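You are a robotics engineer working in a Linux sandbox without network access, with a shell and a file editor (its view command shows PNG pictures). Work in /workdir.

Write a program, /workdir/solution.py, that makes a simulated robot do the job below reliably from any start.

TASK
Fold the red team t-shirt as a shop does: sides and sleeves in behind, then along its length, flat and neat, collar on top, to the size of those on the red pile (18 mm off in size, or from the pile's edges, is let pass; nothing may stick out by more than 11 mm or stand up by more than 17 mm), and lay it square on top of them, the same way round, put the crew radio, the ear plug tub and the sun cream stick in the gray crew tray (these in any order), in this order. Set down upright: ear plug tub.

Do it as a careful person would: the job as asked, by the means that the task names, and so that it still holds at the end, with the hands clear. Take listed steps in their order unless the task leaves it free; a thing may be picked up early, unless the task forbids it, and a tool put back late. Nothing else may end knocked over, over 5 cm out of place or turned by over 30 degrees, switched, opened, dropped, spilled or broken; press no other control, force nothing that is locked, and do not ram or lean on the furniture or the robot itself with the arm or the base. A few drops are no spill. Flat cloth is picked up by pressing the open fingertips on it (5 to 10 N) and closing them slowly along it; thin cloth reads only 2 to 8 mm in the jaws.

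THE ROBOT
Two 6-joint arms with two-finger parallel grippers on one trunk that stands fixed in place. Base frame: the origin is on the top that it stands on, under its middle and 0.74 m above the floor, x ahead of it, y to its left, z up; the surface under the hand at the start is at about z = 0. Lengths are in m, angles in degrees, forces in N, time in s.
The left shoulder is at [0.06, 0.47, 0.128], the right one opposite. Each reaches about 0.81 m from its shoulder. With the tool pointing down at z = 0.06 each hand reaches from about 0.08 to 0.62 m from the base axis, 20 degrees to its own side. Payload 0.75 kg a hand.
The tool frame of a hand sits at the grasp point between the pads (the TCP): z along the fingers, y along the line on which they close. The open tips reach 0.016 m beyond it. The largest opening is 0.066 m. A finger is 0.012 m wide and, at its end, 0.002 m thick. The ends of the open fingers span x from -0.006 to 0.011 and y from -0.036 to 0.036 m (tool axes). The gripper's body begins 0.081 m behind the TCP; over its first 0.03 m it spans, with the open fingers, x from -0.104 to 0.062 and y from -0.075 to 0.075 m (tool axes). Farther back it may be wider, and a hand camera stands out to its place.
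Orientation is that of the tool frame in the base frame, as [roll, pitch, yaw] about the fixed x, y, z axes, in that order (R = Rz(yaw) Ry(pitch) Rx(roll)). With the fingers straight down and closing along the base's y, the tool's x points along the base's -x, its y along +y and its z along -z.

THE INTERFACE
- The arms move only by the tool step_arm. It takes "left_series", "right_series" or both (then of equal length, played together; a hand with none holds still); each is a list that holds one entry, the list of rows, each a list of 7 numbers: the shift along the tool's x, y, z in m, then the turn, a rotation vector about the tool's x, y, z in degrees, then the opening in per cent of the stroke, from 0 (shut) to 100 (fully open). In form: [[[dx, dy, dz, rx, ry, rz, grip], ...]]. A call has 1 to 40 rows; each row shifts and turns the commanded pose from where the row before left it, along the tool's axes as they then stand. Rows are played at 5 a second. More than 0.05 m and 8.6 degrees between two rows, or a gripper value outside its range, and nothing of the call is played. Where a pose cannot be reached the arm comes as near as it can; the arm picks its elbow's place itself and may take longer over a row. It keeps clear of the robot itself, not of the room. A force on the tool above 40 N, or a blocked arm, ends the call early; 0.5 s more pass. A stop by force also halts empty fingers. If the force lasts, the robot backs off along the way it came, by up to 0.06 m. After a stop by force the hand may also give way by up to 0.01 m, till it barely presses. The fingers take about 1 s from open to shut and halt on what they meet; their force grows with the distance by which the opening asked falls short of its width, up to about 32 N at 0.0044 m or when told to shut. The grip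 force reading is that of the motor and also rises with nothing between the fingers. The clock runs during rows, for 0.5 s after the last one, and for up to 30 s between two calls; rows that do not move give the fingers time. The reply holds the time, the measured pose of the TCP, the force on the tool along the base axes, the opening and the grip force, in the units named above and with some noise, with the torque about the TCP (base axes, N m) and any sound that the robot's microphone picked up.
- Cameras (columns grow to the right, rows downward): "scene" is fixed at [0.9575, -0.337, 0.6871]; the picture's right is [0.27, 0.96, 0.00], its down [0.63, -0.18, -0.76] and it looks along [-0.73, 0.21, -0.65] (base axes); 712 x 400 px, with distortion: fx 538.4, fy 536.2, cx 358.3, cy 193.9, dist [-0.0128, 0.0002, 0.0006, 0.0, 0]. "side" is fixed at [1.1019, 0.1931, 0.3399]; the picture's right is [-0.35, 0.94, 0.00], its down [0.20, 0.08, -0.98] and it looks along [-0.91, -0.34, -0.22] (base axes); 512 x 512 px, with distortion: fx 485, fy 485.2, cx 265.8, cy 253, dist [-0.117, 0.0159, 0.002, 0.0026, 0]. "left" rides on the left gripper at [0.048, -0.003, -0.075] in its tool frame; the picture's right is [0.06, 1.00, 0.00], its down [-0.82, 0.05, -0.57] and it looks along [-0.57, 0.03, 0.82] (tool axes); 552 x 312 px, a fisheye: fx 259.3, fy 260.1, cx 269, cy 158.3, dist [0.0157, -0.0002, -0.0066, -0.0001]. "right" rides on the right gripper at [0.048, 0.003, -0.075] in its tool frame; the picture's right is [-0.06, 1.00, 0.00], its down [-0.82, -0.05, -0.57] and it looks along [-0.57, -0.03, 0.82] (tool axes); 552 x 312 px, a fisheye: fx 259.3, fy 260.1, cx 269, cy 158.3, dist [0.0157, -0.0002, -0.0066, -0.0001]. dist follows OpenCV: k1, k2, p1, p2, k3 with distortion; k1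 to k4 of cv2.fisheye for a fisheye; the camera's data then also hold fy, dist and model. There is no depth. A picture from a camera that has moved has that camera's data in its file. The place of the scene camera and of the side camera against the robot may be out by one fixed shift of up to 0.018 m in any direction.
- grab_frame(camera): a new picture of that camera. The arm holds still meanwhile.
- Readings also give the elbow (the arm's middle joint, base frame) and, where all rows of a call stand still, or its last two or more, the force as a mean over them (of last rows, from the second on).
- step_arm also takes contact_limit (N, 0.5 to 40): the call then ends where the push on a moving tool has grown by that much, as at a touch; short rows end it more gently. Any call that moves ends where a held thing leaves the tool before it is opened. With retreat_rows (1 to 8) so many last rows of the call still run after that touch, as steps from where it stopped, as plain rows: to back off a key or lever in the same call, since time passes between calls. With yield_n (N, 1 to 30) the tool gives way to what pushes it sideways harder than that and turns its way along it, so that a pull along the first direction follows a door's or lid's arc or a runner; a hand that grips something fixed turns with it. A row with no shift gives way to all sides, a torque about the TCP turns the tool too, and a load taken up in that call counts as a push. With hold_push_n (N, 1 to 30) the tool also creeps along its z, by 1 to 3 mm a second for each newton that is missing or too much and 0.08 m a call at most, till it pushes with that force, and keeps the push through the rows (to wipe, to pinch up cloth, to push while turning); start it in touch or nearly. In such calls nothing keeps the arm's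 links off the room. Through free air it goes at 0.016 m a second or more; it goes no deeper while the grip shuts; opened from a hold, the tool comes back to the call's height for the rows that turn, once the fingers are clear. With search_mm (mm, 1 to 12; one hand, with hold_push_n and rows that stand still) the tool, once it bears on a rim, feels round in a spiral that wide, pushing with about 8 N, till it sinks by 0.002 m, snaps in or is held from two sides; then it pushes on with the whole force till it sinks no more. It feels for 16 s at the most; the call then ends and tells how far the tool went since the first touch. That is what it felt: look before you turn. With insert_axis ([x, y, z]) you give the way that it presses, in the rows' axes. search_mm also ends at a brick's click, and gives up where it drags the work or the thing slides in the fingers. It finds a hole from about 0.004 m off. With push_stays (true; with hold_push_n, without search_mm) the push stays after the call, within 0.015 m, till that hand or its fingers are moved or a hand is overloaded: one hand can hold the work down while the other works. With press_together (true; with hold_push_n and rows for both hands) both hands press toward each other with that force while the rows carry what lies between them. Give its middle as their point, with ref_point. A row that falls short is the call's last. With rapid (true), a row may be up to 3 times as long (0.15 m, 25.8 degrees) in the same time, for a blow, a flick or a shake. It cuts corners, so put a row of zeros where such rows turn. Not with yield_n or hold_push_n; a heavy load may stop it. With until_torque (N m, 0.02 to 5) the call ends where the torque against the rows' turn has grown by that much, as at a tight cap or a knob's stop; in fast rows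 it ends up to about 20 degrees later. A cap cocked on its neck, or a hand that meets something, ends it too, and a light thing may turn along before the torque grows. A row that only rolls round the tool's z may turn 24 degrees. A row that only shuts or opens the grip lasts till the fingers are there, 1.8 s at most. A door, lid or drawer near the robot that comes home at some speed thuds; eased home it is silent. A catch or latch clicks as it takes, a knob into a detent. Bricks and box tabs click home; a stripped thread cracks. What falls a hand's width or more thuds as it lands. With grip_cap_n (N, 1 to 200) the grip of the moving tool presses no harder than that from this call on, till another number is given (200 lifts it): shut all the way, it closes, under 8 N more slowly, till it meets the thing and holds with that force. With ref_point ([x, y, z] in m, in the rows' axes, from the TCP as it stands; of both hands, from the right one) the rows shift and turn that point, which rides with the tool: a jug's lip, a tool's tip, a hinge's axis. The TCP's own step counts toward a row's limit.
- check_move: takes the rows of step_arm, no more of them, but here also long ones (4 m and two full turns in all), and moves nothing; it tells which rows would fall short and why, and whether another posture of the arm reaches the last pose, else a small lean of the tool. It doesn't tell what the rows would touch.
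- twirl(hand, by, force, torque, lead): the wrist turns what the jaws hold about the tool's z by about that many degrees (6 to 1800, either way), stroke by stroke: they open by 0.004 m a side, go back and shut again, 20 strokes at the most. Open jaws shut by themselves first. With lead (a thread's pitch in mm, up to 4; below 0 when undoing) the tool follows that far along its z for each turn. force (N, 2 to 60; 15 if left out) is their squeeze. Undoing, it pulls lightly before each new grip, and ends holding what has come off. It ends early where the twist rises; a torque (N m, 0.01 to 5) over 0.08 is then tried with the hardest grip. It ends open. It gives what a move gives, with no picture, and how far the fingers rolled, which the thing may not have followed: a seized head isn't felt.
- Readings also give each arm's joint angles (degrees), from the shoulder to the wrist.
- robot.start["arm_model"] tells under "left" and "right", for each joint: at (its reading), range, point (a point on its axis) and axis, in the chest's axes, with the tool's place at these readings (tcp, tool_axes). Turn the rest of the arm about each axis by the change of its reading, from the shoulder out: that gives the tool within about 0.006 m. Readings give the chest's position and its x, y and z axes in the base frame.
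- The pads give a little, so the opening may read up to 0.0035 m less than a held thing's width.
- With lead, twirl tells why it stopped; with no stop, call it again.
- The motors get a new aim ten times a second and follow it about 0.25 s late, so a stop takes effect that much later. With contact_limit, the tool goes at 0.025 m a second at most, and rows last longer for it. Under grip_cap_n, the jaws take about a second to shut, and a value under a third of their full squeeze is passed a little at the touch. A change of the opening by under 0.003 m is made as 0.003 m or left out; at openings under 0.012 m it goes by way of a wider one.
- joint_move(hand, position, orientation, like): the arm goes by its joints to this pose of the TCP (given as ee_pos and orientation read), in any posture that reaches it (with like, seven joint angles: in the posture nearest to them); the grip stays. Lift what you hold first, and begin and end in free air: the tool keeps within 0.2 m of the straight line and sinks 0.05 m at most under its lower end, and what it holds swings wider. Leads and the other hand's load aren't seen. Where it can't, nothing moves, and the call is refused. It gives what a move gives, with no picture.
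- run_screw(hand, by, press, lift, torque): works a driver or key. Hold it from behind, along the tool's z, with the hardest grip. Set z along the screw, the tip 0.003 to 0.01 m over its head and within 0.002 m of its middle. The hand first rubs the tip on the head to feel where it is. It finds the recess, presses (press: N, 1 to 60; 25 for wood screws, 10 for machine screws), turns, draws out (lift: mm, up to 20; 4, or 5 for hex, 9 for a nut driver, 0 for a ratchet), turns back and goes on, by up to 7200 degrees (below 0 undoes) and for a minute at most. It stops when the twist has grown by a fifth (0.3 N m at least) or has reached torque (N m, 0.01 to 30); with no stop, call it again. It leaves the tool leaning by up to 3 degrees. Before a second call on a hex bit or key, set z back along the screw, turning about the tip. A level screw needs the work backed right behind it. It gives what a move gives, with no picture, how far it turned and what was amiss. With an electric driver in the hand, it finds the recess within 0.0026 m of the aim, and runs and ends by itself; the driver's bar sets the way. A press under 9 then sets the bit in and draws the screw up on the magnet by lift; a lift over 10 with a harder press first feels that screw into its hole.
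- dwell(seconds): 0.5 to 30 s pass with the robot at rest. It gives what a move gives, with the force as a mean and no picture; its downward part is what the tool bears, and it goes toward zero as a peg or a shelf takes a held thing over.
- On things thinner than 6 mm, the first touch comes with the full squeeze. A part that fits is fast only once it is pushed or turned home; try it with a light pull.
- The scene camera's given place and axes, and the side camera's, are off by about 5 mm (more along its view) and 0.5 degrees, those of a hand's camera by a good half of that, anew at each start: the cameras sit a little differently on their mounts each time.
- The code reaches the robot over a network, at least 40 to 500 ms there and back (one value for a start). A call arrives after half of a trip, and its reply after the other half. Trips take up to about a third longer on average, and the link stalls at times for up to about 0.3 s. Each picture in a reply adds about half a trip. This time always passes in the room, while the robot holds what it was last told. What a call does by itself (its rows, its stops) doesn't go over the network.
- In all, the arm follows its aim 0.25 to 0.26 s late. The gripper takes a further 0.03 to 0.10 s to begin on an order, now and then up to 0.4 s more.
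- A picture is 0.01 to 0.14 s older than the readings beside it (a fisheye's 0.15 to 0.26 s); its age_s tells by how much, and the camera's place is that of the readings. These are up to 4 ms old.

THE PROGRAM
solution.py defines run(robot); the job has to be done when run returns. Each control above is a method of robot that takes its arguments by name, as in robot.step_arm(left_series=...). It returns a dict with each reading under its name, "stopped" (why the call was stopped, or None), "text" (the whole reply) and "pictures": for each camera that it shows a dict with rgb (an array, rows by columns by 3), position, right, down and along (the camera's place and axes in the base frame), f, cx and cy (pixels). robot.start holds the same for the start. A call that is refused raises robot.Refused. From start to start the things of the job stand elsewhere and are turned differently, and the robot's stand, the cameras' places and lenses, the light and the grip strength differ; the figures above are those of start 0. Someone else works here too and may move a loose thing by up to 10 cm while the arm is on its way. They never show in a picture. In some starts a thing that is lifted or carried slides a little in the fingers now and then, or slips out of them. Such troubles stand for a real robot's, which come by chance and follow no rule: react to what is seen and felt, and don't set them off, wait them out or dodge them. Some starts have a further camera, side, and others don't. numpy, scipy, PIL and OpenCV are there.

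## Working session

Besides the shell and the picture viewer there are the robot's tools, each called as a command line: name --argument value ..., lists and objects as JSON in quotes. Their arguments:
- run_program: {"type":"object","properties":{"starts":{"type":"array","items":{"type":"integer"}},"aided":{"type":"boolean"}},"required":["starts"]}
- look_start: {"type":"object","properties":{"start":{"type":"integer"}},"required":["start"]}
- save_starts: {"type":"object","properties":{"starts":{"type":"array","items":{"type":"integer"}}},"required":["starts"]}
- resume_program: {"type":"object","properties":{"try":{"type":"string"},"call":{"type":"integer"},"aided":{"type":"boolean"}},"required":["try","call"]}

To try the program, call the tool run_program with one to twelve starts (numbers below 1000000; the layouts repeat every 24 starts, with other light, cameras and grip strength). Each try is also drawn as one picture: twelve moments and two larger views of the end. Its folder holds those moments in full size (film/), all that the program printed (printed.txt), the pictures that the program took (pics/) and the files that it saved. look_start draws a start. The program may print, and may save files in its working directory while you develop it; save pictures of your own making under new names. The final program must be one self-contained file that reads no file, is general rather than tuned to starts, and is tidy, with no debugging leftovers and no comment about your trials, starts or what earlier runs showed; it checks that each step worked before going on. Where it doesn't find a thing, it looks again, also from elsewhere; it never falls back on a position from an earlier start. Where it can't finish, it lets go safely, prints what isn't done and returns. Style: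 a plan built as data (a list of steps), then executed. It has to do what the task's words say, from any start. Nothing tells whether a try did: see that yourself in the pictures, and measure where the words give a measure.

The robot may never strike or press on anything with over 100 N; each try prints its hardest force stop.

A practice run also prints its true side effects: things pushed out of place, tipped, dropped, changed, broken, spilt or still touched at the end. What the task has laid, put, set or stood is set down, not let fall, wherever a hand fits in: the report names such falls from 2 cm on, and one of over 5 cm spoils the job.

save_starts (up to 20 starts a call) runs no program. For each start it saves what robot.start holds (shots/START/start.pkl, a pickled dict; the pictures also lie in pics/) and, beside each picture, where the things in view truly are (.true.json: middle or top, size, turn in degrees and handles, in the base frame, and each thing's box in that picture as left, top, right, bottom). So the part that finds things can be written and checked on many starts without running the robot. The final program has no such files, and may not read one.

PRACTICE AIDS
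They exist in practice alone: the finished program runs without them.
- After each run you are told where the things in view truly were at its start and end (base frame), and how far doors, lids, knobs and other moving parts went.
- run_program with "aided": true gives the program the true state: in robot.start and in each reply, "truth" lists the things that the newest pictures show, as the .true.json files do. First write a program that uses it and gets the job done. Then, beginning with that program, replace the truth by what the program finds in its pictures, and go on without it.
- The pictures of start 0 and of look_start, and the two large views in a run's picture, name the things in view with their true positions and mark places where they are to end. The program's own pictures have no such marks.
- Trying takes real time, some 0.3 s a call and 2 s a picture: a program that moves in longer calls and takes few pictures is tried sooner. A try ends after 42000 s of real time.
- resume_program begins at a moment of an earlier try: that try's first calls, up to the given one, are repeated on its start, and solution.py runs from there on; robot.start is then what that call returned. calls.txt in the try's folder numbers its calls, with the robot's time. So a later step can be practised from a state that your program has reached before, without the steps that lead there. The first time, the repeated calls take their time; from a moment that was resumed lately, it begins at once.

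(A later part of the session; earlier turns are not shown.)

```bash
cd /workdir; cat src/00_head.py src/50_fold.py src/60_pile.py
```

```text
"""Fold the team t-shirt, lay it on the pile and put the crew's things in the tray."""
import re
from collections import namedtuple
from dataclasses import astuple, dataclass, field, replace
from itertools import takewhile

import cv2
import numpy as np
from scipy import ndimage, optimize
from scipy.spatial.transform import Rotation

HANDS = ("left", "right")
UP = np.array([0.0, 0.0, 1.0])


class Failed(Exception):
    """A step did not work."""


class Blocked(Failed):
    """The robot ended a move early."""


class Moved(Failed):
    """A thing has been moved since it was last seen, so the step has to begin again."""


# ---------------------------------------------------------------- folding

FOLDED_LENGTH = 0.2525
# For each side, from the shirt's axis, at the shoulder and at the hem. The outer flap's fold opens a little when lifted.
FOLD_LINE = {-1: np.array([0.094, 0.0945]), 1: np.array([0.0875, 0.09])}
FOLDED_EDGE = np.array([0.096, 0.0955, 0.0975])     # where a folded side ends: at the shoulder, half way, at the hem
COLLAR_X = 0.07                 # as near as the hands can work beside the trunk
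AXIS_Y = {-1: -0.016, 1: -0.005}                    # after each side fold, so that both hands reach the next grips
LAYING_DRAG = np.array([0.025, 0.045])              # keeps the body taut, off the flap, while that is laid
CREEP = 0.016                   # how far a fold ends beyond the fingertips that laid it
UNROLLING = 0.33                # the share of a drag by which the other side's fold rolls open
CLOTH_IN_JAWS = 0.002
FULL_SQUEEZE, EASY_SQUEEZE = 200, 10


def in_turn(points):
    """Way points that name both hands' poses, as one way for each hand."""
    return {hand: [point[hand] for point in points] for hand in points[0]}


def closing(pose):
    """Rows that shut the fingers slowly. The hand stirs a little, so that no row waits for the fingers."""
    rows = [pose._replace(opening=opening) for opening in np.arange(pose.opening - 0.007, 0.0125, -0.007)]
    return rows + [rows[-1]._replace(opening=0, tip=rows[-1].tip + 0.0002 * (-1) ** i * UP) for i in range(4)]


def work_cloth(rig, rows, **options):
    """Play rows, and tell whether these hands then have cloth.

    One layer that escapes the jaws stops the robot; it goes on as long as they hold more.
    """
    while True:
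        stop = rig.play(rows, **options)
        held = all(rig.width(hand) >= CLOTH_IN_JAWS for hand in rows)
        if stop and "left the tool" not in stop.reason:
            raise Blocked(f"the move ended early: {stop.reason}")
        if not stop or not held:
            return held
        rows = stop.rows_left


def carry(rig, way, rapid=False, **pace):
    """Move pinched cloth with an easy grip. Under a hard one it can work into a pad and cling to it."""
    if not work_cloth(rig, rig.route(in_turn(way), **pace), grip_cap_n=EASY_SQUEEZE, rapid=rapid):
        raise Failed("the shirt has slipped out of the fingers")


def check_unmoved(job, views):
    """Look for the shirt anew if these views have it elsewhere than it was."""
    before = job.shirt
    frame, _ = match_outline(views + [job.rig.look("scene")], RED, before.own_outline(), [before.frame.yaw],
                             [placed(PILE_OUTLINE, job.pile)])
    if np.abs(before.frame.to_own(frame.at(0, 0))).max() > 0.018:
        if np.abs(find_shirt(job, replace(before, frame=frame)).outline() - before.outline()).max() > 0.018:
            raise Moved("the shirt keeps being moved")
        job.shirt = before


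def pinch(job, grips, opening):
    """Press the open fingertips on the cloth and close them slowly along it, harder if that brings up nothing."""
    rig = job.rig
    check_unmoved(job, look_from(rig, {hand: Pose(grip.tip + 0.10 * UP, grip.axes, STROKE) for hand, grip in grips.items()}))
    depth = 0.006
    for _ in range(4):
        rig.move({hand: [Pose(grip.tip + 0.022 * UP, grip.axes, opening)] for hand, grip in grips.items()}, speed=0.2, rest=1)
        rows = rig.route({hand: [Pose(grip.tip - depth * UP, grip.axes)] for hand, grip in grips.items()}, speed=0.05, rest=1)
        rows = {hand: poses + closing(poses[-1]) for hand, poses in rows.items()}
        rows = rig.route({hand: [Pose(grip.tip + 0.008 * UP)] for hand, grip in grips.items()}, speed=0.05, rest=1, start=rows)
        try:
            if work_cloth(rig, rows, grip_cap_n=FULL_SQUEEZE):
                return
        except Blocked:
            continue
        depth = min(depth + 0.0045, 0.015)
        grips = {hand: grip for hand, grip in grips.items() if rig.width(hand) < CLOTH_IN_JAWS}
    raise Failed("the cloth does not come up between the fingers")


def leave_fold(rig, outward):
    """Let go of a fold that has been laid down, away from the cloth."""
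    rig.move({hand: [Pose(arm.pose.tip + away * outward + rise * UP, None, opening)
                     for away, rise, opening in ((0.004, 0, 0.019), (0.012, 0, 0.026), (0.022, 0.006, None),
                                                 (0.03, 0.03, None), (0.025, 0.12, None))]
              for hand, arm in rig.arms.items()}, speed=0.12)
    rig.park()


def draw_near(job):
    """Slide the open shirt toward the robot under the fingertips, to leave room for the pile beyond it."""
    rig = job.rig
    for _ in range(3):
        frame = job.shirt.frame
        goal = Frame(min(frame.x, COLLAR_X), np.clip(frame.y, 0, 0.1), np.clip(frame.yaw, -2, 2))
        if np.all(np.abs(np.subtract(astuple(frame), astuple(goal))) < [0.015, 0.012, 3]):
            return
        way = [{hand: Pose(place.at(0.12, 0.12 * arm.side, z), tool_axes(place.yaw), STROKE) for hand, arm in rig.arms.items()}
               for place, z in ((frame, 0.1), (frame, 0.02), (frame, -0.003), (goal, -0.003), (goal, 0.02), (goal, 0.1))]
        rig.move(in_turn(way[:2]), speed=TRAVEL)
        rig.move(in_turn(way[2:5]), speed=0.06)
        rig.move(in_turn(way[5:]), speed=TRAVEL)
        find_shirt(job, Shirt(goal))
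    raise Failed("the shirt does not slide")


def fold_side(job, side):
    """Lift the fold line at shoulder and hem till side and sleeve hang, then lay the line outward over them."""
    if not job.shirt.edges:
        draw_near(job)
    rig, shirt, frame = job.rig, job.shirt, job.shirt.frame
    shoulder_u, hem_u = 0.055, SHIRT_LENGTH - 0.039
    drag = max(side * (AXIS_Y[side] - frame.y) - CREEP, *LAYING_DRAG)
    line = FOLD_LINE[side]
    if shirt.edges:
        line = line + np.clip((FOLDED_EDGE - shirt.edges[-side])[::2], -0.008, 0.008) - UNROLLING * (drag - 0.04)
    flap = [SLEEVE_HALF_WIDTH, BODY_HALF_WIDTH] - line
    height, travel = flap + [0.012, 0.035], flap + [0.022, 0.06]
    hands = HANDS[::-side]      # at the shoulder, at the hem
    spots = [frame.at(u, side * v, CLOTH_Z) for u, v in zip((shoulder_u, hem_u), line)]
    leans = [rig.arms[hand].lean_to_reach(spot, frame.yaw) for hand, spot in zip(hands, spots)]

    def taut(inward, z, slack, roll):
        """Both hands, with the fold line stretched between them."""
        v = side * (line - inward)
        run = np.sqrt((hem_u - shoulder_u + 0.003 - 0.6 * slack) ** 2 - (v[1] - v[0]) ** 2 - (z[1] - z[0]) ** 2)
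        tilt, yaw = np.degrees(np.arctan2([z[0] - z[1], v[1] - v[0]], run)) + [0, frame.yaw]
        return {hands[0]: Pose(frame.at(hem_u + slack - run, v[0], z[0]), tool_axes(yaw, leans[0] - tilt)),
                hands[1]: Pose(frame.at(hem_u + slack, v[1], z[1]), tool_axes(yaw, leans[1] - tilt / 2, -side * roll))}

    pinch(job, {hand: Pose(spot, tool_axes(frame.yaw, lean)) for hand, spot, lean in zip(hands, spots, leans)}, 0.04)
    up = [taut((travel - LAYING_DRAG) * share ** 1.6, 0.011 + (height - 0.011) * share, 0.005 * share, 30 * share)
          for share in (0.2, 0.45, 0.72, 1)]
    down = [taut(travel * (1 - out) - LAYING_DRAG, height + (0.013 - height) * sunk, 0.005 * (1 - out), 30 * min(1, 2.4 - 2 * out))
            for out, sunk in ((0.12, 0.14), (0.4, 0.62), (0.6, 0.76), (0.8, 0.88), (1, 1))]
    carry(rig, up, speed=0.17, rest=1)
    carry(rig, down + [taut(-drag, np.full(2, 0.013), 0, 12)], speed=0.15)
    leave_fold(rig, heading(frame.yaw + side * 90))
    find_shirt(job, replace(shirt, frame=frame.shifted(0, side * (drag + CREEP)), edges={**shirt.edges, side: FOLDED_EDGE}))


# The stroke that gathers the lower half under the upper one: the fold's way along the shirt, and its height.
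GATHERING_STROKE = [(-0.025, 0.04), (-0.07, 0.09), (-0.135, 0.118), (-0.235, 0.125), (-0.14, 0.118), (-0.065, 0.08),
                    (-0.028, 0.035), (-0.017, 0.02)]


def across(rig, shirt, frame, along, z, spread=0.0):
    """Both hands on a line across the shirt, each near its side and closing along the shirt."""
    return {hand: Pose(frame.at(along, arm.side * (shirt.edge(arm.side, FOLDED_LENGTH) - 0.02 + spread), z),
                       tool_axes(frame.yaw - 90 * arm.side, 33)) for hand, arm in rig.arms.items()}


def fold_length(job):
    """Lift the shirt across its middle, draw the lower half in behind the upper one and lay the fold down again."""
    rig, shirt, frame = job.rig, job.shirt, job.shirt.frame
    pinch(job, across(rig, shirt, frame, FOLDED_LENGTH, CLOTH_Z), 0.05)
    carry(rig, [across(rig, shirt, frame, FOLDED_LENGTH + along, z, 0.002) for along, z in GATHERING_STROKE], speed=0.17)
    leave_fold(rig, heading(frame.yaw))
    edges = {side: shirt.edge(side, np.linspace(SHOULDER_U, FOLDED_LENGTH, 3)) + 0.002 for side in shirt.edges}
    find_shirt(job, Shirt(frame.shifted(0.01), FOLDED_LENGTH - 0.01, edges))


# ---------------------------------------------------------------- the pile
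# The pile stands where only the left hand reaches. It is pushed to where both do, and back afterwards.

PILE_OUTLINE = prism([(-0.111, 0.092), (-0.088, 0.102), (0.02, 0.102), (0.110, 0.091), (0.116, 0.018), (0.106, -0.098),
                      (-0.04, -0.107), (-0.090, -0.106), (-0.100, -0.091), (-0.119, -0.091)], 0.008, 0.031)
PILE_HEIGHT = 0.041
PILE_OFFSET = 0.005             # of its outline's origin beyond the middle of its top
PILE_GAP = 0.031                # left between the shirt's fold and the pile
# A face to push on: the way in which that moves the pile, how far from its middle the fingertips then are,
# how far they may be to one side, how far before it they come down, and how far they clear the table.
# Higher up they climb the pile's sloping sides.
Face = namedtuple("Face", "way depth leeway gap clearance")
LEFT_FACE, RIGHT_FACE = Face(-93, 0.104, 0.05, 0.02, 0.002), Face(95, 0.101, 0.075, 0.02, 0.002)
NEAR_FACE, FAR_FACE = Face(0, 0.122, 0.05, 0.02, 0.0035), Face(178, 0.127, 0.05, 0.03, 0.002)
# A push: its length, the way's bend (1/m) at its start and end, and by how many degrees the way slants to the face.
Push = namedtuple("Push", "length first last slant")
PUSH_STATIONS = 10
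LONGEST_PUSH = 0.12             # between two looks
HANDOVER = Frame(0.45, 0.35, 0)     # the end of the lane along which the left hand's reach begins before the right one's ends
TURNING_ARM = 0.011             # a push this far beside the middle bends the pile's way by 1/m
STRAY_TURN = np.radians(8)      # a push that has to be made beside its best place ends when it has turned the pile this much
TIP_CORNERS = np.array([-0.002, 0.0085])        # along the tool's x
PILE_LOOKS = [(0.26, 0.45, 0.28, 0), (0.28, 0.28, 0.28, -10), (0.32, 0.58, 0.26, 10)]


def look_over(rig, frame, hand="left"):
    """A picture with all of the pile in it."""
    way = frame.at(0, 0) - rig.arms[hand].shoulder
    yaw, far = np.degrees(np.arctan2(way[1], way[0])), np.clip(np.hypot(*way[:2]) - 0.36, 0, 0.25)
    tip = frame.at(0, 0, 0.28 - 0.12 * far) - (0.08 + 0.36 * far) * heading(yaw)
    return look_from(rig, {hand: Pose(tip, tool_axes(yaw, 92 * far - 15), STROKE)})


def on_pile(shirt, pile):
    """The shirt as it would lie square on the pile."""
    return replace(shirt, frame=pile.shifted(-PILE_OFFSET - shirt.length / 2), level=PILE_HEIGHT)


def fit_pile(job, views, guess):
    """Fit the pile's frame, by the shirt's outline once that lies on top."""
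    if not job.shirt.level:
        return fit_place(views, RED, PILE_OUTLINE, guess)
    fit = fit_shirt(views, on_pile(job.shirt, guess))
    return fit._replace(values=fit.values.frame.shifted(PILE_OFFSET + fit.values.length / 2))


def find_pile(job):
    """Look down on the pile where it is thought to be, or else search for it."""
    rig = job.rig
    taken = [] if job.shirt.level else [job.shirt.outline()]
    for look in [None] * bool(job.pile) + PILE_LOOKS:
        guess = job.pile
        if look:
            views = look_from(rig, {"left": Pose(np.array(look[:3]), tool_axes(look[3], -10), STROKE)})
            guess, score = match_outline(views, RED, PILE_OUTLINE, range(-45, 46, 5), taken)
            if score < 0.45:
                continue
        fit = fit_pile(job, look_over(rig, guess), guess)
        if fit.seen > 0.45:
            job.pile = fit.values
            return job.pile
    raise Failed("the pile is not to be seen")


def note_pile(job):
    job.pile_home = find_pile(job)
    job.rig.park(["left"])


def pushed_along(pile, face, push):
    """The frames through which a push on one face moves the pile."""
    share = np.linspace(0, 1, PUSH_STATIONS + 1)
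    yaws = pile.yaw + np.degrees(push.length * (push.first * share + (push.last - push.first) * share ** 2 / 2))
    way = np.radians((yaws[1:] + yaws[:-1]) / 2 + face.way + push.slant)
    x, y = np.cumsum(np.c_[[pile.x, pile.y], np.stack([np.cos(way), np.sin(way)]) * push.length / PUSH_STATIONS], 1)
    return [Frame(*values) for values in zip(x, y, yaws)]


def plan_push(pile, face, cost):
    """The push whose frames have the least cost, the shorter and straighter the better."""
    def effort(values):
        push = Push(*values)
        crookedness = (push.first ** 2 + push.last ** 2) / 4 + push.slant ** 2 / 25
        return cost(pushed_along(pile, face, push)) + push.length * (1 + crookedness)

    bends = (-3, -1, 1, 3)
    starts = [(length, first, last, 1) for length in np.arange(0.02, 0.55, 0.04) for first in bends for last in bends]
    bounds = [(0, 0.55), (-4, 4), (-4, 4), (-7, 7)]
    return Push(*optimize.minimize(effort, min(starts, key=effort), bounds=bounds, method="L-BFGS-B").x)


def at_face(job, hand, face, pile, aside, gap=0.0):
    """The pose with both open fingertips at the foot of a face, or None if that is out of reach."""
    arm, yaw = job.rig.arms[hand], pile.yaw + face.way
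    foot = pile.at(0, 0, face.clearance + job.push_lift) - (face.depth + gap) * heading(yaw) - aside * heading(yaw + 90)
    best_lean = 18 if face is LEFT_FACE and not job.shirt.level else 28
    for lean in sorted(range(8, 51, 2), key=lambda lean: abs(lean - best_lean)):
        axes = tool_axes(yaw - 180, -lean) if face is FAR_FACE else tool_axes(yaw, lean)
        pose = Pose(foot - min(TIP_CORNERS * axes[2, 0]) * UP, axes, STROKE)
        if arm.reaches(pose):
            return pose
    return None


def pushing_way(job, face, push):
    """The hand that gets farther with a push and its poses, from just before the face on. None if neither reaches."""
    frames = pushed_along(job.pile, face, push)
    best_aside = TURNING_ARM * (push.first + push.last) / 2 + face.depth * np.tan(np.radians(push.slant))
    asides = np.clip([best_aside, *np.linspace(-0.08, 0.08, 9)], -face.leeway, face.leeway)
    for aside in sorted(asides, key=lambda aside: abs(aside - best_aside)):
        stray = np.linspace(0, push.length, len(frames)) * abs(aside - best_aside) / TURNING_ARM
        stations = frames[:max(3, np.sum(stray <= STRAY_TURN))]
        ways = {hand: list(takewhile(bool, [at_face(job, hand, face, frames[0], aside, face.gap)]
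                                     + [at_face(job, hand, face, frame, aside) for frame in stations])) for hand in HANDS}
        hand = max(HANDS, key=lambda hand: len(ways[hand]))
        if len(ways[hand]) > 3:
            return hand, ways[hand]
    return None


def push_pile(job, face, push, longest=LONGEST_PUSH):
    """Do the first part of a push and look where the pile has got to."""
    rig, share = job.rig, min(1, longest / max(push.length, 0.001))
    push = push._replace(length=share * push.length + job.push_extra, last=push.first + share * (push.last - push.first))
    frames, found = pushed_along(job.pile, face, push), pushing_way(job, face, push)
    if not found:
        raise Failed("no hand reaches the side of the pile")
    hand, (start, *way) = found
    if hand == "right":
        rig.park(["left"])
    approach = [start._replace(tip=start.tip + rise * UP) for rise in (0.12, 0.03)]
    stop = rig.play(rig.route({hand: approach}, speed=0.2)) or rig.play(rig.route({hand: [start] + way}, speed=0.08))
    tip = rig.where(hand).tip
    caught = stop and np.linalg.norm(tip - start.tip) < face.gap + 0.03
    job.push_lift = min(job.push_lift + 0.002, 0.006) if caught else 0
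    job.pile = frames[min(range(len(way)), key=lambda i: np.linalg.norm(way[i].tip - tip))]
    back = -0.02 * heading(job.pile.yaw + face.way)
    rig.move({hand: [Pose(tip + back + 0.008 * UP), Pose(tip + back + 0.12 * UP)]}, speed=0.2)
    if hand == "right" or stop:
        rig.park([hand])
    fell_short = off_by(find_pile(job), frames[0], 0.002, 0.002, 1) < 1 and not stop
    job.push_extra = min(job.push_extra + 0.006, 0.018) if fell_short else 0


def fetch_pile(job):
    """Push the pile round the gathered shirt till it stands in line with it, just beyond its fold."""
    shirt = job.shirt
    job.pile_home = find_pile(job)
    goal = shirt.frame.shifted(shirt.length + PILE_GAP + 0.118)
    keep_clear = points_along(shirt.outline()[:, :2], 40)

    def crowding(frames):
        room = min((np.abs(pile.to_own(keep_clear)) - [0.118, 0.105]).max(1).min() for pile in frames[2::2])
        return (max(0, PILE_GAP - 0.007 - room) / 0.003) ** 2

    def toward(goal, *passes):
        return lambda frames: off_by(frames[-1], goal, *passes) + crowding(frames)

    corner = Frame(*goal.at(0.004, 0.265)[:2], goal.yaw + 4)
    for _ in range(16):
        along, aside = goal.to_own(job.pile.at(0, 0))
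        if along < 0.045 and abs(aside) < 0.008 and abs(job.pile.yaw - goal.yaw) < 4.5:
            return job.rig.park(["left"])
        if aside > 0.285:
            face, cost = LEFT_FACE, toward(corner, 0.04, 0.005, 4)
        elif aside > 0.22 and along < -0.005:
            face, cost = NEAR_FACE, toward(corner, 0.005, 0.03, 3)
        else:
            face, cost = LEFT_FACE if aside > 0 else RIGHT_FACE, toward(goal, 0.012, 0.004, 2)
        push_pile(job, face, plan_push(job.pile, face, cost))
    raise Failed("the pile does not get in line with the shirt")


# The fold's way onto the pile, one point a row: along the pile from its middle, and the height.
# A flatter climb shoves the pile's top shirt along, and a steeper one lets the side folds fall open.
LAYING_STROKE = [(-0.152, 0.035), (-0.143, 0.062), (-0.128, 0.098), (-0.108, 0.14), (-0.083, 0.19), (-0.06, 0.237),
                 (-0.01, 0.212), (0.04, 0.168), (0.072, 0.125), (0.09, 0.092), (0.099, 0.074), (0.103, 0.06)]
GRIP_SLANT = 1.1                # of the line on which the fold is pinched, so that both halves hang in line from it


def check_on_pile(job, tolerance):
    """Look down on both sides of the shirt; its edges have to be this near to the pile's.

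    From these places both ends look nearer than they are, for the pile's foot shows and the fold is round.
    """
    views = look_from(job.rig, {hand: Pose(job.pile.at(-0.15, 0.11 * arm.side, 0.2), tool_axes(job.pile.yaw), STROKE)
                                for hand, arm in job.rig.arms.items()})
    job.rig.park()
    fit = fit_shirt(views, job.shirt)
    job.shirt = fit.values
    corners = job.pile.shifted(-PILE_OFFSET - 0.01).to_own(job.shirt.outline())
    if fit.seen < 0.5 or np.abs(np.r_[corners.max(0), -corners.min(0)] - [0.122, 0.1075] * 2).max() > tolerance:
        raise Failed("the shirt does not lie square on the pile")


def top_shirt_shift(job):
    """How far the pile's top shirt has been shoved along, by its far corners as the hands above them see them."""
    shifts, seen = np.arange(0, 0.04, 0.001), []
    for hand, arm in job.rig.arms.items():
        view = job.rig.look(hand)
        line = [[job.pile.at(0.109 + shift, 0.078 * arm.side, PILE_HEIGHT - 0.008) for shift in shifts]]
        seen.append(np.max(shifts * (view.sample(view.mask(RED), line) > 0.5)))
    return np.mean(seen)


def lay_on_pile(job):
    """Draw the fold up over the pile to its far edge. The near edge smooths out the lower half."""
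    rig, shirt, pile = job.rig, job.shirt, job.pile
    room = shirt.frame.to_own(pile.at(-NEAR_FACE.depth, 0))[0]
    line = shirt.frame.shifted(min(shirt.length - 0.014, room - 0.026))
    pinch(job, across(rig, shirt, replace(line, yaw=line.yaw + GRIP_SLANT), 0, CLOTH_Z + 0.004), 0.04)
    carry(rig, [across(rig, shirt, pile, along, z, 0.002) for along, z in LAYING_STROKE], rapid=True, speed=0.7, turn_speed=100)
    # Where the top shirt has slid, follow it most of the way, for the one under it has stayed.
    shift = top_shirt_shift(job) - 0.005
    if shift > 0.002:
        job.pile, (along, z) = pile.shifted(shift), LAYING_STROKE[-1]
        carry(rig, [across(rig, shirt, pile, along + share * shift, z + rise, 0.002)
                    for share, rise in ((0.5, 0.006), (1, 0))], speed=0.08)
    leave_fold(rig, heading(pile.yaw))
    job.shirt = on_pile(replace(shirt, edges=dict.fromkeys(shirt.edges, FOLDED_EDGE), skew=0), job.pile)
    check_on_pile(job, 0.035)


def smooth_shirt(job):
    """Stroke outward over both ends with the open fingertips, which lays down side folds that stand up."""
    rig, frame, z = job.rig, job.shirt.frame, PILE_HEIGHT + 0.024
    for u in (0.068, 0.19):
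        way = [{hand: Pose(frame.at(u, arm.side * v, z + rise), tool_axes(frame.yaw - 90 * arm.side, 38), 0.06)
                for hand, arm in rig.arms.items()}
               for v, rise in ((0.06, 0.065), (0.06, 0.01), (0.06, 0), (0.135, 0), (0.17, 0.065))]
        rig.move(in_turn(way[:2]), speed=TRAVEL)
        rig.move(in_turn(way[2:4]), speed=0.08)
        rig.move(in_turn(way[4:]), speed=TRAVEL)
    rig.park()
    check_on_pile(job, 0.018)


def handover_push(job):
    """The push along the lane to where the left hand reaches the pile's right face. None if it does so now."""
    pile = job.pile
    beyond_reach = [way for way in np.arange(0, HANDOVER.y - pile.y, 0.01)
                    if not at_face(job, "left", RIGHT_FACE, pile.shifted(0, way), 0, RIGHT_FACE.gap)]
    if not beyond_reach:
        return None
    length = min(max(beyond_reach) + 0.04, LONGEST_PUSH)
    bend = np.clip(np.radians(HANDOVER.yaw - pile.yaw) / length, -4, 1.5)
    course = np.degrees(np.arctan2(0.2, HANDOVER.x - pile.x) - bend * length / 2)
    return Push(length, bend, bend, np.clip(course - pile.yaw - RIGHT_FACE.way, 0, 12))


def return_pile(job):
    home = job.pile_home

    def cost(frames):
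        return off_by(frames[-1], home, 0.008, 0.008, 4)

    for _ in range(20):
        if off_by(job.pile, home, 0.011, 0.011, 5) < 1:
            break
        face, push = RIGHT_FACE, handover_push(job)
        if not push:
            # The near face lies under the shirt's loose ends, so it is pushed only where there is need.
            faces = [RIGHT_FACE, FAR_FACE, LEFT_FACE] + [NEAR_FACE] * int(home.to_own(job.pile.at(0, 0))[0] < -0.025)
            choices = [(face, plan_push(job.pile, face, cost)) for face in faces]
            face, push = min((choice for choice in choices if pushing_way(job, *choice)), default=(RIGHT_FACE, Push(0, 0, 0, 0)),
                             key=lambda choice: cost(pushed_along(job.pile, *choice)))
            if cost(pushed_along(job.pile, face, push)) > cost([job.pile]) - 0.8:
                break
        # Close to the robot no hand gets at the near face, so the pile must not be pushed too far in.
        push_pile(job, face, push, max(0.025, 0.7 * push.length) if face is FAR_FACE else LONGEST_PUSH)
    job.rig.park(["left"])
    if np.hypot(job.pile.x - home.x, job.pile.y - home.y) > 0.04 or abs(job.pile.yaw - home.yaw) > 25:
        raise Failed("the pile is not back in its place")
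```

```bash
cd /workdir; cat src/10_geometry.py src/20_arm.py src/80_plan.py src/90_run.py
```

```text
# ---------------------------------------------------------------- geometry

def turn(vector):
    """Rotation matrix of a rotation vector in degrees."""
    return cv2.Rodrigues(np.radians(np.asarray(vector, float)))[0]


def turn_of(matrix):
    """Rotation vector in degrees of a rotation matrix."""
    return Rotation.from_matrix(matrix).as_rotvec(degrees=True)


def heading(yaw):
    """Level unit vector that points yaw degrees to the left of straight ahead."""
    return np.array([np.cos(np.radians(yaw)), np.sin(np.radians(yaw)), 0.0])


def unit(vector):
    return vector / (np.linalg.norm(vector, axis=-1, keepdims=True) + 1e-12)


def tool_axes(yaw=0.0, lean=0.0, roll=0.0):
    """Fingers down and the camera facing yaw; the tips lean ahead of it and roll to its left."""
    return turn(UP * yaw) @ turn([roll, 0, 0]) @ turn([0, -lean, 0]) @ np.diag([-1.0, 1.0, -1.0])


@dataclass
class Frame:
    """A place and a direction on the table: u runs along yaw, v to its left."""
    x: float
    y: float
    yaw: float

    def at(self, u, v, z=0.0):
        return np.array([self.x, self.y, z]) + u * heading(self.yaw) + v * heading(self.yaw + 90)

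    def shifted(self, u, v=0.0):
        return Frame(*self.at(u, v)[:2], self.yaw)

    def to_table(self, points):
        return np.asarray(points) @ turn(UP * self.yaw)[:2, :2].T + [self.x, self.y]

    def to_own(self, points):
        return (np.asarray(points)[..., :2] - [self.x, self.y]) @ turn(UP * self.yaw)[:2, :2]


def off_by(frame, goal, along, aside, turned):
    """The squares of how far a frame is from a goal, each in units of what may pass."""
    return ((np.r_[goal.to_own(frame.at(0, 0)), frame.yaw - goal.yaw] / [along, aside, turned]) ** 2).sum()


def side_distances(points, polygon):
    """The distance from each point to each side of a polygon."""
    sides = np.roll(polygon, -1, 0) - polygon
    offsets = points[:, None] - polygon[None]
    along = np.clip((offsets * sides).sum(-1) / ((sides ** 2).sum(-1) + 1e-12), 0, 1)
    return np.linalg.norm(offsets - along[..., None] * sides, axis=-1)


def points_along(polygon, count=100):
    """Evenly spaced points round a polygon."""
    closed = np.vstack([polygon, polygon[:1]])
    way = np.r_[0, np.cumsum(np.linalg.norm(np.diff(closed, axis=0), axis=1))]
    return np.stack([np.interp(np.arange(count) * way[-1] / count, way, column) for column in closed.T], 1)


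def robust_fit(residuals_for, start, spread, scales):
    """Gauss-Newton fit with a Cauchy loss, held to start by a prior of the given spread.

    residuals_for(x) pairs up the data at x and returns the residual function for these pairs.
    """
    x, spread = np.array(start, float), np.asarray(spread, float)
    for scale in scales:
        residuals = residuals_for(x)
        r = residuals(x)
        jacobian = np.stack([(residuals(x + step) - r) * 1e3 for step in np.diag(spread * 1e-3)], 1)
        weighted = jacobian.T / (1 + (r / scale) ** 2) / max(scale, 1.0) ** 2
        x -= spread * np.linalg.solve(weighted @ jacobian + np.eye(len(x)), weighted @ r + (x - start) / spread)
    return x, residuals_for(x)(x)


# ---------------------------------------------------------------- arms

UPPER_ARM, ELBOW_OFFSET, FOREARM, HAND = 0.306, 11.31, 0.300, 0.200
TIP = 0.016                     # fingertips beyond the TCP
STROKE = 0.066
WRIST_REACH = 0.594             # from the shoulder, short of a stretched arm
WRIST_BEND = 124.5              # short of that joint's end
BASE_CLEARANCE = 0.18           # of the gripper's body from the shoulder's axis
ROW_TIME, ROW_SHIFT, ROW_TURN, ROWS_PER_CALL = 0.2, 0.049, 8.4, 40
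TRAVEL = 0.22                   # speed through free air

# Where a hand is to be: the point between the fingertips, the tool's axes, the opening.
Pose = namedtuple("Pose", "tip axes opening", defaults=(None, None, None))
Stop = namedtuple("Stop", "reason rows_left")


class Arm:
    """One arm: its kinematics, the errors of its readings, and the sag and friction of its joints."""

    # Joint offsets (degrees), shift of the base, shift and turn of the camera on its mount.
    ERROR_SPREAD = np.array([0.7, 0.4, 0.5, 2, 2, 4, 0.005, 0.002, 0.002, 0.002, 0.002, 0.002, 0.3, 0.3, 0.3])

    def __init__(self, name):
        self.name = name
        self.side = 1 if name == "left" else -1
        self.shoulder = np.array([0.06, 0.47 * self.side, 0.128])
        self.rest_pose = Pose(np.array([0.24, 0.36 * self.side, 0.24]), tool_axes(), STROKE)
        self.errors = np.zeros(len(self.ERROR_SPREAD))
        self.aim = None             # the TCP pose that the robot was last told
        self.aim_guessed = True
        self.pose = None            # the true pose that this aim is meant to give
        self.trend = np.zeros(6)    # the way in which each joint last moved, -1 to 1

    def forward(self, q):
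        """TCP and tool axes for joint angles in degrees."""
        waist = turn(UP * q[0])
        forearm = waist @ turn([0, q[1] + q[2], 0])
        axes = forearm @ turn(UP * q[3]) @ turn([0, q[4], 0]) @ turn(UP * q[5])
        upper = waist @ turn([0, q[1] + ELBOW_OFFSET, 0])
        return self.shoulder + UPPER_ARM * upper[:, 2] + FOREARM * forearm[:, 2] + HAND * axes[:, 2], axes

    def inverse(self, tcp, axes):
        wrist = tcp - HAND * axes[:, 2] - self.shoulder
        bend = np.arccos(np.clip((wrist @ wrist - UPPER_ARM ** 2 - FOREARM ** 2) / (2 * UPPER_ARM * FOREARM), -1, 1))
        upper = (np.arctan2(np.hypot(*wrist[:2]), wrist[2])
                 - np.arctan2(FOREARM * np.sin(bend), UPPER_ARM + FOREARM * np.cos(bend)))
        waist, upper, bend = np.degrees([np.arctan2(wrist[1], wrist[0]), upper, bend])
        m = (turn(UP * waist) @ turn([0, upper + bend, 0])).T @ axes
        wrist_angles = np.arctan2(m[1, 2], m[0, 2]), np.arccos(np.clip(m[2, 2], -1, 1)), np.arctan2(m[2, 1], -m[2, 0])
        return np.array([waist, upper - ELBOW_OFFSET, bend + ELBOW_OFFSET, *np.degrees(wrist_angles)])

    def read(self, reply):
        """TCP and tool axes as the motors tell them."""
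        return (np.array(reply[self.name + "_ee_pos"]),
                Rotation.from_euler("xyz", reply[self.name + "_orientation"], degrees=True).as_matrix())

    def true_tcp(self, q, errors=None):
        errors = self.errors if errors is None else errors
        tcp, axes = self.forward(q + errors[:6])
        return tcp + errors[6:9], axes

    def true_pose(self, reply):
        tcp, axes = self.true_tcp(self.inverse(*self.read(reply)))
        return Pose(tcp + TIP * axes[:, 2], axes, reply[self.name + "_width"])

    def joints_for(self, pose):
        return self.inverse(pose.tip - TIP * pose.axes[:, 2] - self.errors[6:9], pose.axes) - self.errors[:6]

    def stretch(self, tip, axes):
        return np.linalg.norm(tip - (TIP + HAND) * axes[:, 2] - self.errors[6:9] - self.shoulder)

    def joints_allow(self, pose):
        return self.stretch(pose.tip, pose.axes) <= WRIST_REACH and self.joints_for(pose)[4] <= WRIST_BEND

    def reaches(self, pose):
        """Whether the joints allow a pose near the table, with the gripper clear of the arm's base."""
        body = pose.tip - 0.1 * pose.axes[:, 2] - self.shoulder
        return self.joints_allow(pose) and np.hypot(*body[:2]) > BASE_CLEARANCE

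    def within_reach(self, pose):
        """The pose, tilted about the fingertips just as far as it takes to reach it."""
        outward = unit(pose.tip - self.shoulder)
        for _ in range(360):
            if self.joints_allow(pose):
                return pose
            pose = pose._replace(axes=turn(0.25 * unit(np.cross(pose.axes[:, 2], outward))) @ pose.axes)
        raise Failed(f"the {self.name} hand cannot reach {np.round(pose.tip, 2)}")

    def lean_to_reach(self, tip, yaw):
        """The least lean with which the fingertips get to tip, or else come nearest."""
        return min(range(46), key=lambda lean: max(self.stretch(tip, tool_axes(yaw, lean)), WRIST_REACH - 0.008))

    def aim_for(self, q):
        """The TCP pose to command so that the joints come to rest at q despite sag and friction."""
        upper, forearm = np.sin(np.radians([q[1] + ELBOW_OFFSET, q[1] + q[2]]))
        direction = self.forward(q)[1][:, 2]
        ahead, aside = direction @ heading(q[0]), direction @ heading(q[0] + 90)
        sag = np.array([0, 0.16 + 0.8 * upper + 0.63 * forearm + 0.18 * ahead, 0.28 * forearm + 0.2 * ahead,
                        -0.45 * aside * forearm, 0, 0])
        friction = np.array([0.07, 0.12 + 0.5 * abs(sag[1]), 0.28 + 0.3 * abs(sag[2]), 0.13, 0.18, 0.14])
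        return self.forward(q - sag + friction * self.trend)

    def row_to(self, pose, rapid):
        """The step_arm row that leads to pose; the arm's state is carried on to it."""
        q = self.joints_for(pose)
        self.trend = np.clip(self.trend + (q - self.joints_for(self.pose)) / 0.1, -1, 1)
        tcp, axes = self.aim_for(q)
        shift, rotation = self.aim[1].T @ (tcp - self.aim[0]), turn_of(self.aim[1].T @ axes)
        for part, limit in ((shift, ROW_SHIFT), (rotation, ROW_TURN)):
            part *= min(1.0, limit * (3 if rapid else 1) / (np.linalg.norm(part) + 1e-12))
        self.aim, self.pose = (self.aim[0] + self.aim[1] @ shift, self.aim[1] @ turn(rotation)), pose
        return [float(value) for value in (*shift, *rotation, np.clip(100 * pose.opening / STROKE, 0, 100))]


def between(a, b, share):
    return Pose(a.tip + share * (b.tip - a.tip), a.axes @ turn(share * turn_of(a.axes.T @ b.axes)), b.opening)


class Rig:
    """The robot, moved by true fingertip poses in the base frame."""

    def __init__(self, robot):
        self.robot = robot
        self.reply = robot.start
        self.arms = {name: Arm(name) for name in HANDS}
        self.scene_errors = np.zeros(6)
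        for arm in self.arms.values():
            self.resume_from_reading(arm)

    def resume_from_reading(self, arm):
        opening = arm.pose.opening if arm.pose else self.width(arm.name)
        arm.trend, arm.pose = np.zeros(6), arm.true_pose(self.reply)._replace(opening=opening)
        arm.aim, arm.aim_guessed = arm.aim_for(arm.inverse(*arm.read(self.reply))), True

    def where(self, hand):
        return self.arms[hand].true_pose(self.reply)

    def width(self, hand):
        return self.reply[hand + "_width"]

    def jump(self, hand, pose):
        """Go through free air by the joints, which also makes the commanded pose known exactly."""
        arm = self.arms[hand]
        joints = arm.joints_for(pose)
        tcp, axes = arm.forward(joints)
        angles = Rotation.from_matrix(axes).as_euler("xyz", degrees=True)
        try:
            self.reply = self.robot.joint_move(hand=hand, position=tcp.tolist(), orientation=angles.tolist(),
                                               like=np.insert(joints, 2, 0).tolist())
        except self.robot.Refused:
            return self.move({hand: [pose._replace(opening=None)]}, speed=TRAVEL)
        arm.aim, arm.aim_guessed, arm.trend = (tcp, axes), False, np.zeros(6)
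        arm.pose = pose._replace(opening=arm.pose.opening)
        if self.reply["stopped"]:
            self.resume_from_reading(arm)
            raise Failed(f"the {hand} arm was stopped: {self.reply['stopped']}")

    def route(self, ways, speed=0.15, turn_speed=35.0, rest=0, start=None):
        """One pose a row for each hand, straight from way point to way point, the hands in step.

        What a way point leaves out stays as it was.
        """
        rows = {hand: [start[hand][-1] if start else self.arms[hand].pose] for hand in ways}
        for points in zip(*ways.values()):
            legs = {hand: (rows[hand][-1], Pose(*(old if new is None else new
                                                  for old, new in zip(rows[hand][-1], point))))
                    for hand, point in zip(ways, points)}
            seconds = max(max(np.linalg.norm(b.tip - a.tip) / speed,
                              np.linalg.norm(turn_of(a.axes.T @ b.axes)) / turn_speed) for a, b in legs.values())
            count = max(1, int(np.ceil(seconds / ROW_TIME - 0.01)))
            for hand, (a, b) in legs.items():
                rows[hand] += [between(a, b, (i + 1) / count) for i in range(count)]
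        return {hand: (start[hand] if start else []) + poses[1:] + poses[-1:] * rest for hand, poses in rows.items()}

    def play(self, rows, **options):
        """Play one pose a row. Returns the Stop if the robot ends early."""
        rows = {hand: [self.arms[hand].within_reach(pose) for pose in poses] for hand, poses in rows.items()}
        for first in range(0, len(next(iter(rows.values()))), ROWS_PER_CALL):
            series = {hand + "_series": [[self.arms[hand].row_to(pose, options.get("rapid"))
                                          for pose in poses[first:first + ROWS_PER_CALL]]] for hand, poses in rows.items()}
            self.reply = self.robot.step_arm(**series, **options)
            reason = self.reply["stopped"] or ("out of reach" if "out of reach" in self.reply["text"] else None)
            if reason:
                for hand in rows:
                    self.resume_from_reading(self.arms[hand])
                row = re.search(r"row (\d+)", reason)
                played = first + max(1, int(row[1]) - 1 if row else 0)
                return Stop(reason, {hand: poses[played:] for hand, poses in rows.items()})
        return None

    def run(self, rows, **options):
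        stop = self.play(rows, **options)
        if stop:
            raise Blocked(f"the move ended early: {stop.reason}")

    def move(self, ways, **pace):
        self.run(self.route(ways, **pace))

    def park(self, hands=HANDS):
        self.move({hand: [self.arms[hand].rest_pose] for hand in hands}, speed=TRAVEL)
        for hand in hands:
            if self.arms[hand].aim_guessed:
                self.jump(hand, self.arms[hand].rest_pose)

    def look(self, camera):
        picture = self.robot.grab_frame(camera=camera)["pictures"][camera]
        return View(self, camera, picture)


# ---------------------------------------------------------------- the plan

@dataclass
class Job:
    """The robot and what has been seen of the things."""
    rig: Rig
    shirt: Shirt = None
    pile: Frame = None
    pile_home: Frame = None
    push_lift: float = 0.0          # of the fingertips, after they have caught on the table
    push_extra: float = 0.0         # added to the next push, after one that did not move the pile
    tray: Frame = None
    places: dict = field(default_factory=dict)


Step = namedtuple("Step", "name what action arguments needs")

PLAN = [
    Step("shirt", "find the open shirt", find_open_shirt, (), None),
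    Step("pile", "find the pile", note_pile, (), "shirt"),
    Step("right", "fold the right side and sleeve in behind", fold_side, (-1,), "pile"),
    Step("left", "fold the left side and sleeve in behind", fold_side, (1,), "right"),
    Step("length", "fold the shirt along its length", fold_length, (), "left"),
    Step("fetch", "bring the pile within reach of both hands", fetch_pile, (), "length"),
    Step("lay", "lay the shirt square on the pile", lay_on_pile, (), "fetch"),
    Step("smooth", "smooth the shirt flat and square on the pile", smooth_shirt, (), "lay"),
    Step("return", "push the pile back to its place", return_pile, (), "length"),
    Step("stick", "put the sun cream stick in the tray", put_in_tray, (STICK,), "shirt"),
    Step("tub", "stand the ear plug tub in the tray", put_in_tray, (TUB,), "shirt"),
    Step("radio", "put the crew radio in the tray", put_in_tray, (RADIO,), "shirt"),
    Step("tray", "see that all three are in the tray", check_tray, (), "shirt"),
]


def let_go(rig):
    """Lower what the hands hold, open them and bring them clear."""
    for hand, arm in rig.arms.items():
        try:
            if arm.pose.opening == 0 and rig.width(hand) >= CLOTH_IN_JAWS:
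                rig.play(rig.route({hand: [Pose(arm.pose.tip * [1, 1, 0] + 0.01 * UP)]}, speed=0.05), contact_limit=12)
            raise_hand(rig, hand)
            rig.jump(hand, arm.rest_pose)
        except (Failed, rig.robot.Refused) as trouble:
            print(f"The {hand} hand could not be brought clear: {trouble}")


def perform(job, step, tries=3):
    try:
        step.action(job, *step.arguments)
    except Moved:
        if tries == 1:
            raise
        perform(job, step, tries - 1)


def run(robot):
    job, done = Job(Rig(robot)), {None}
    for step in PLAN:
        if step.needs not in done:
            print(f"Not done: {step.what}")
            continue
        try:
            perform(job, step)
            done.add(step.name)
        except (Failed, robot.Refused) as trouble:
            print(f"Not done: {step.what} ({trouble})")
            let_go(job.rig)
```

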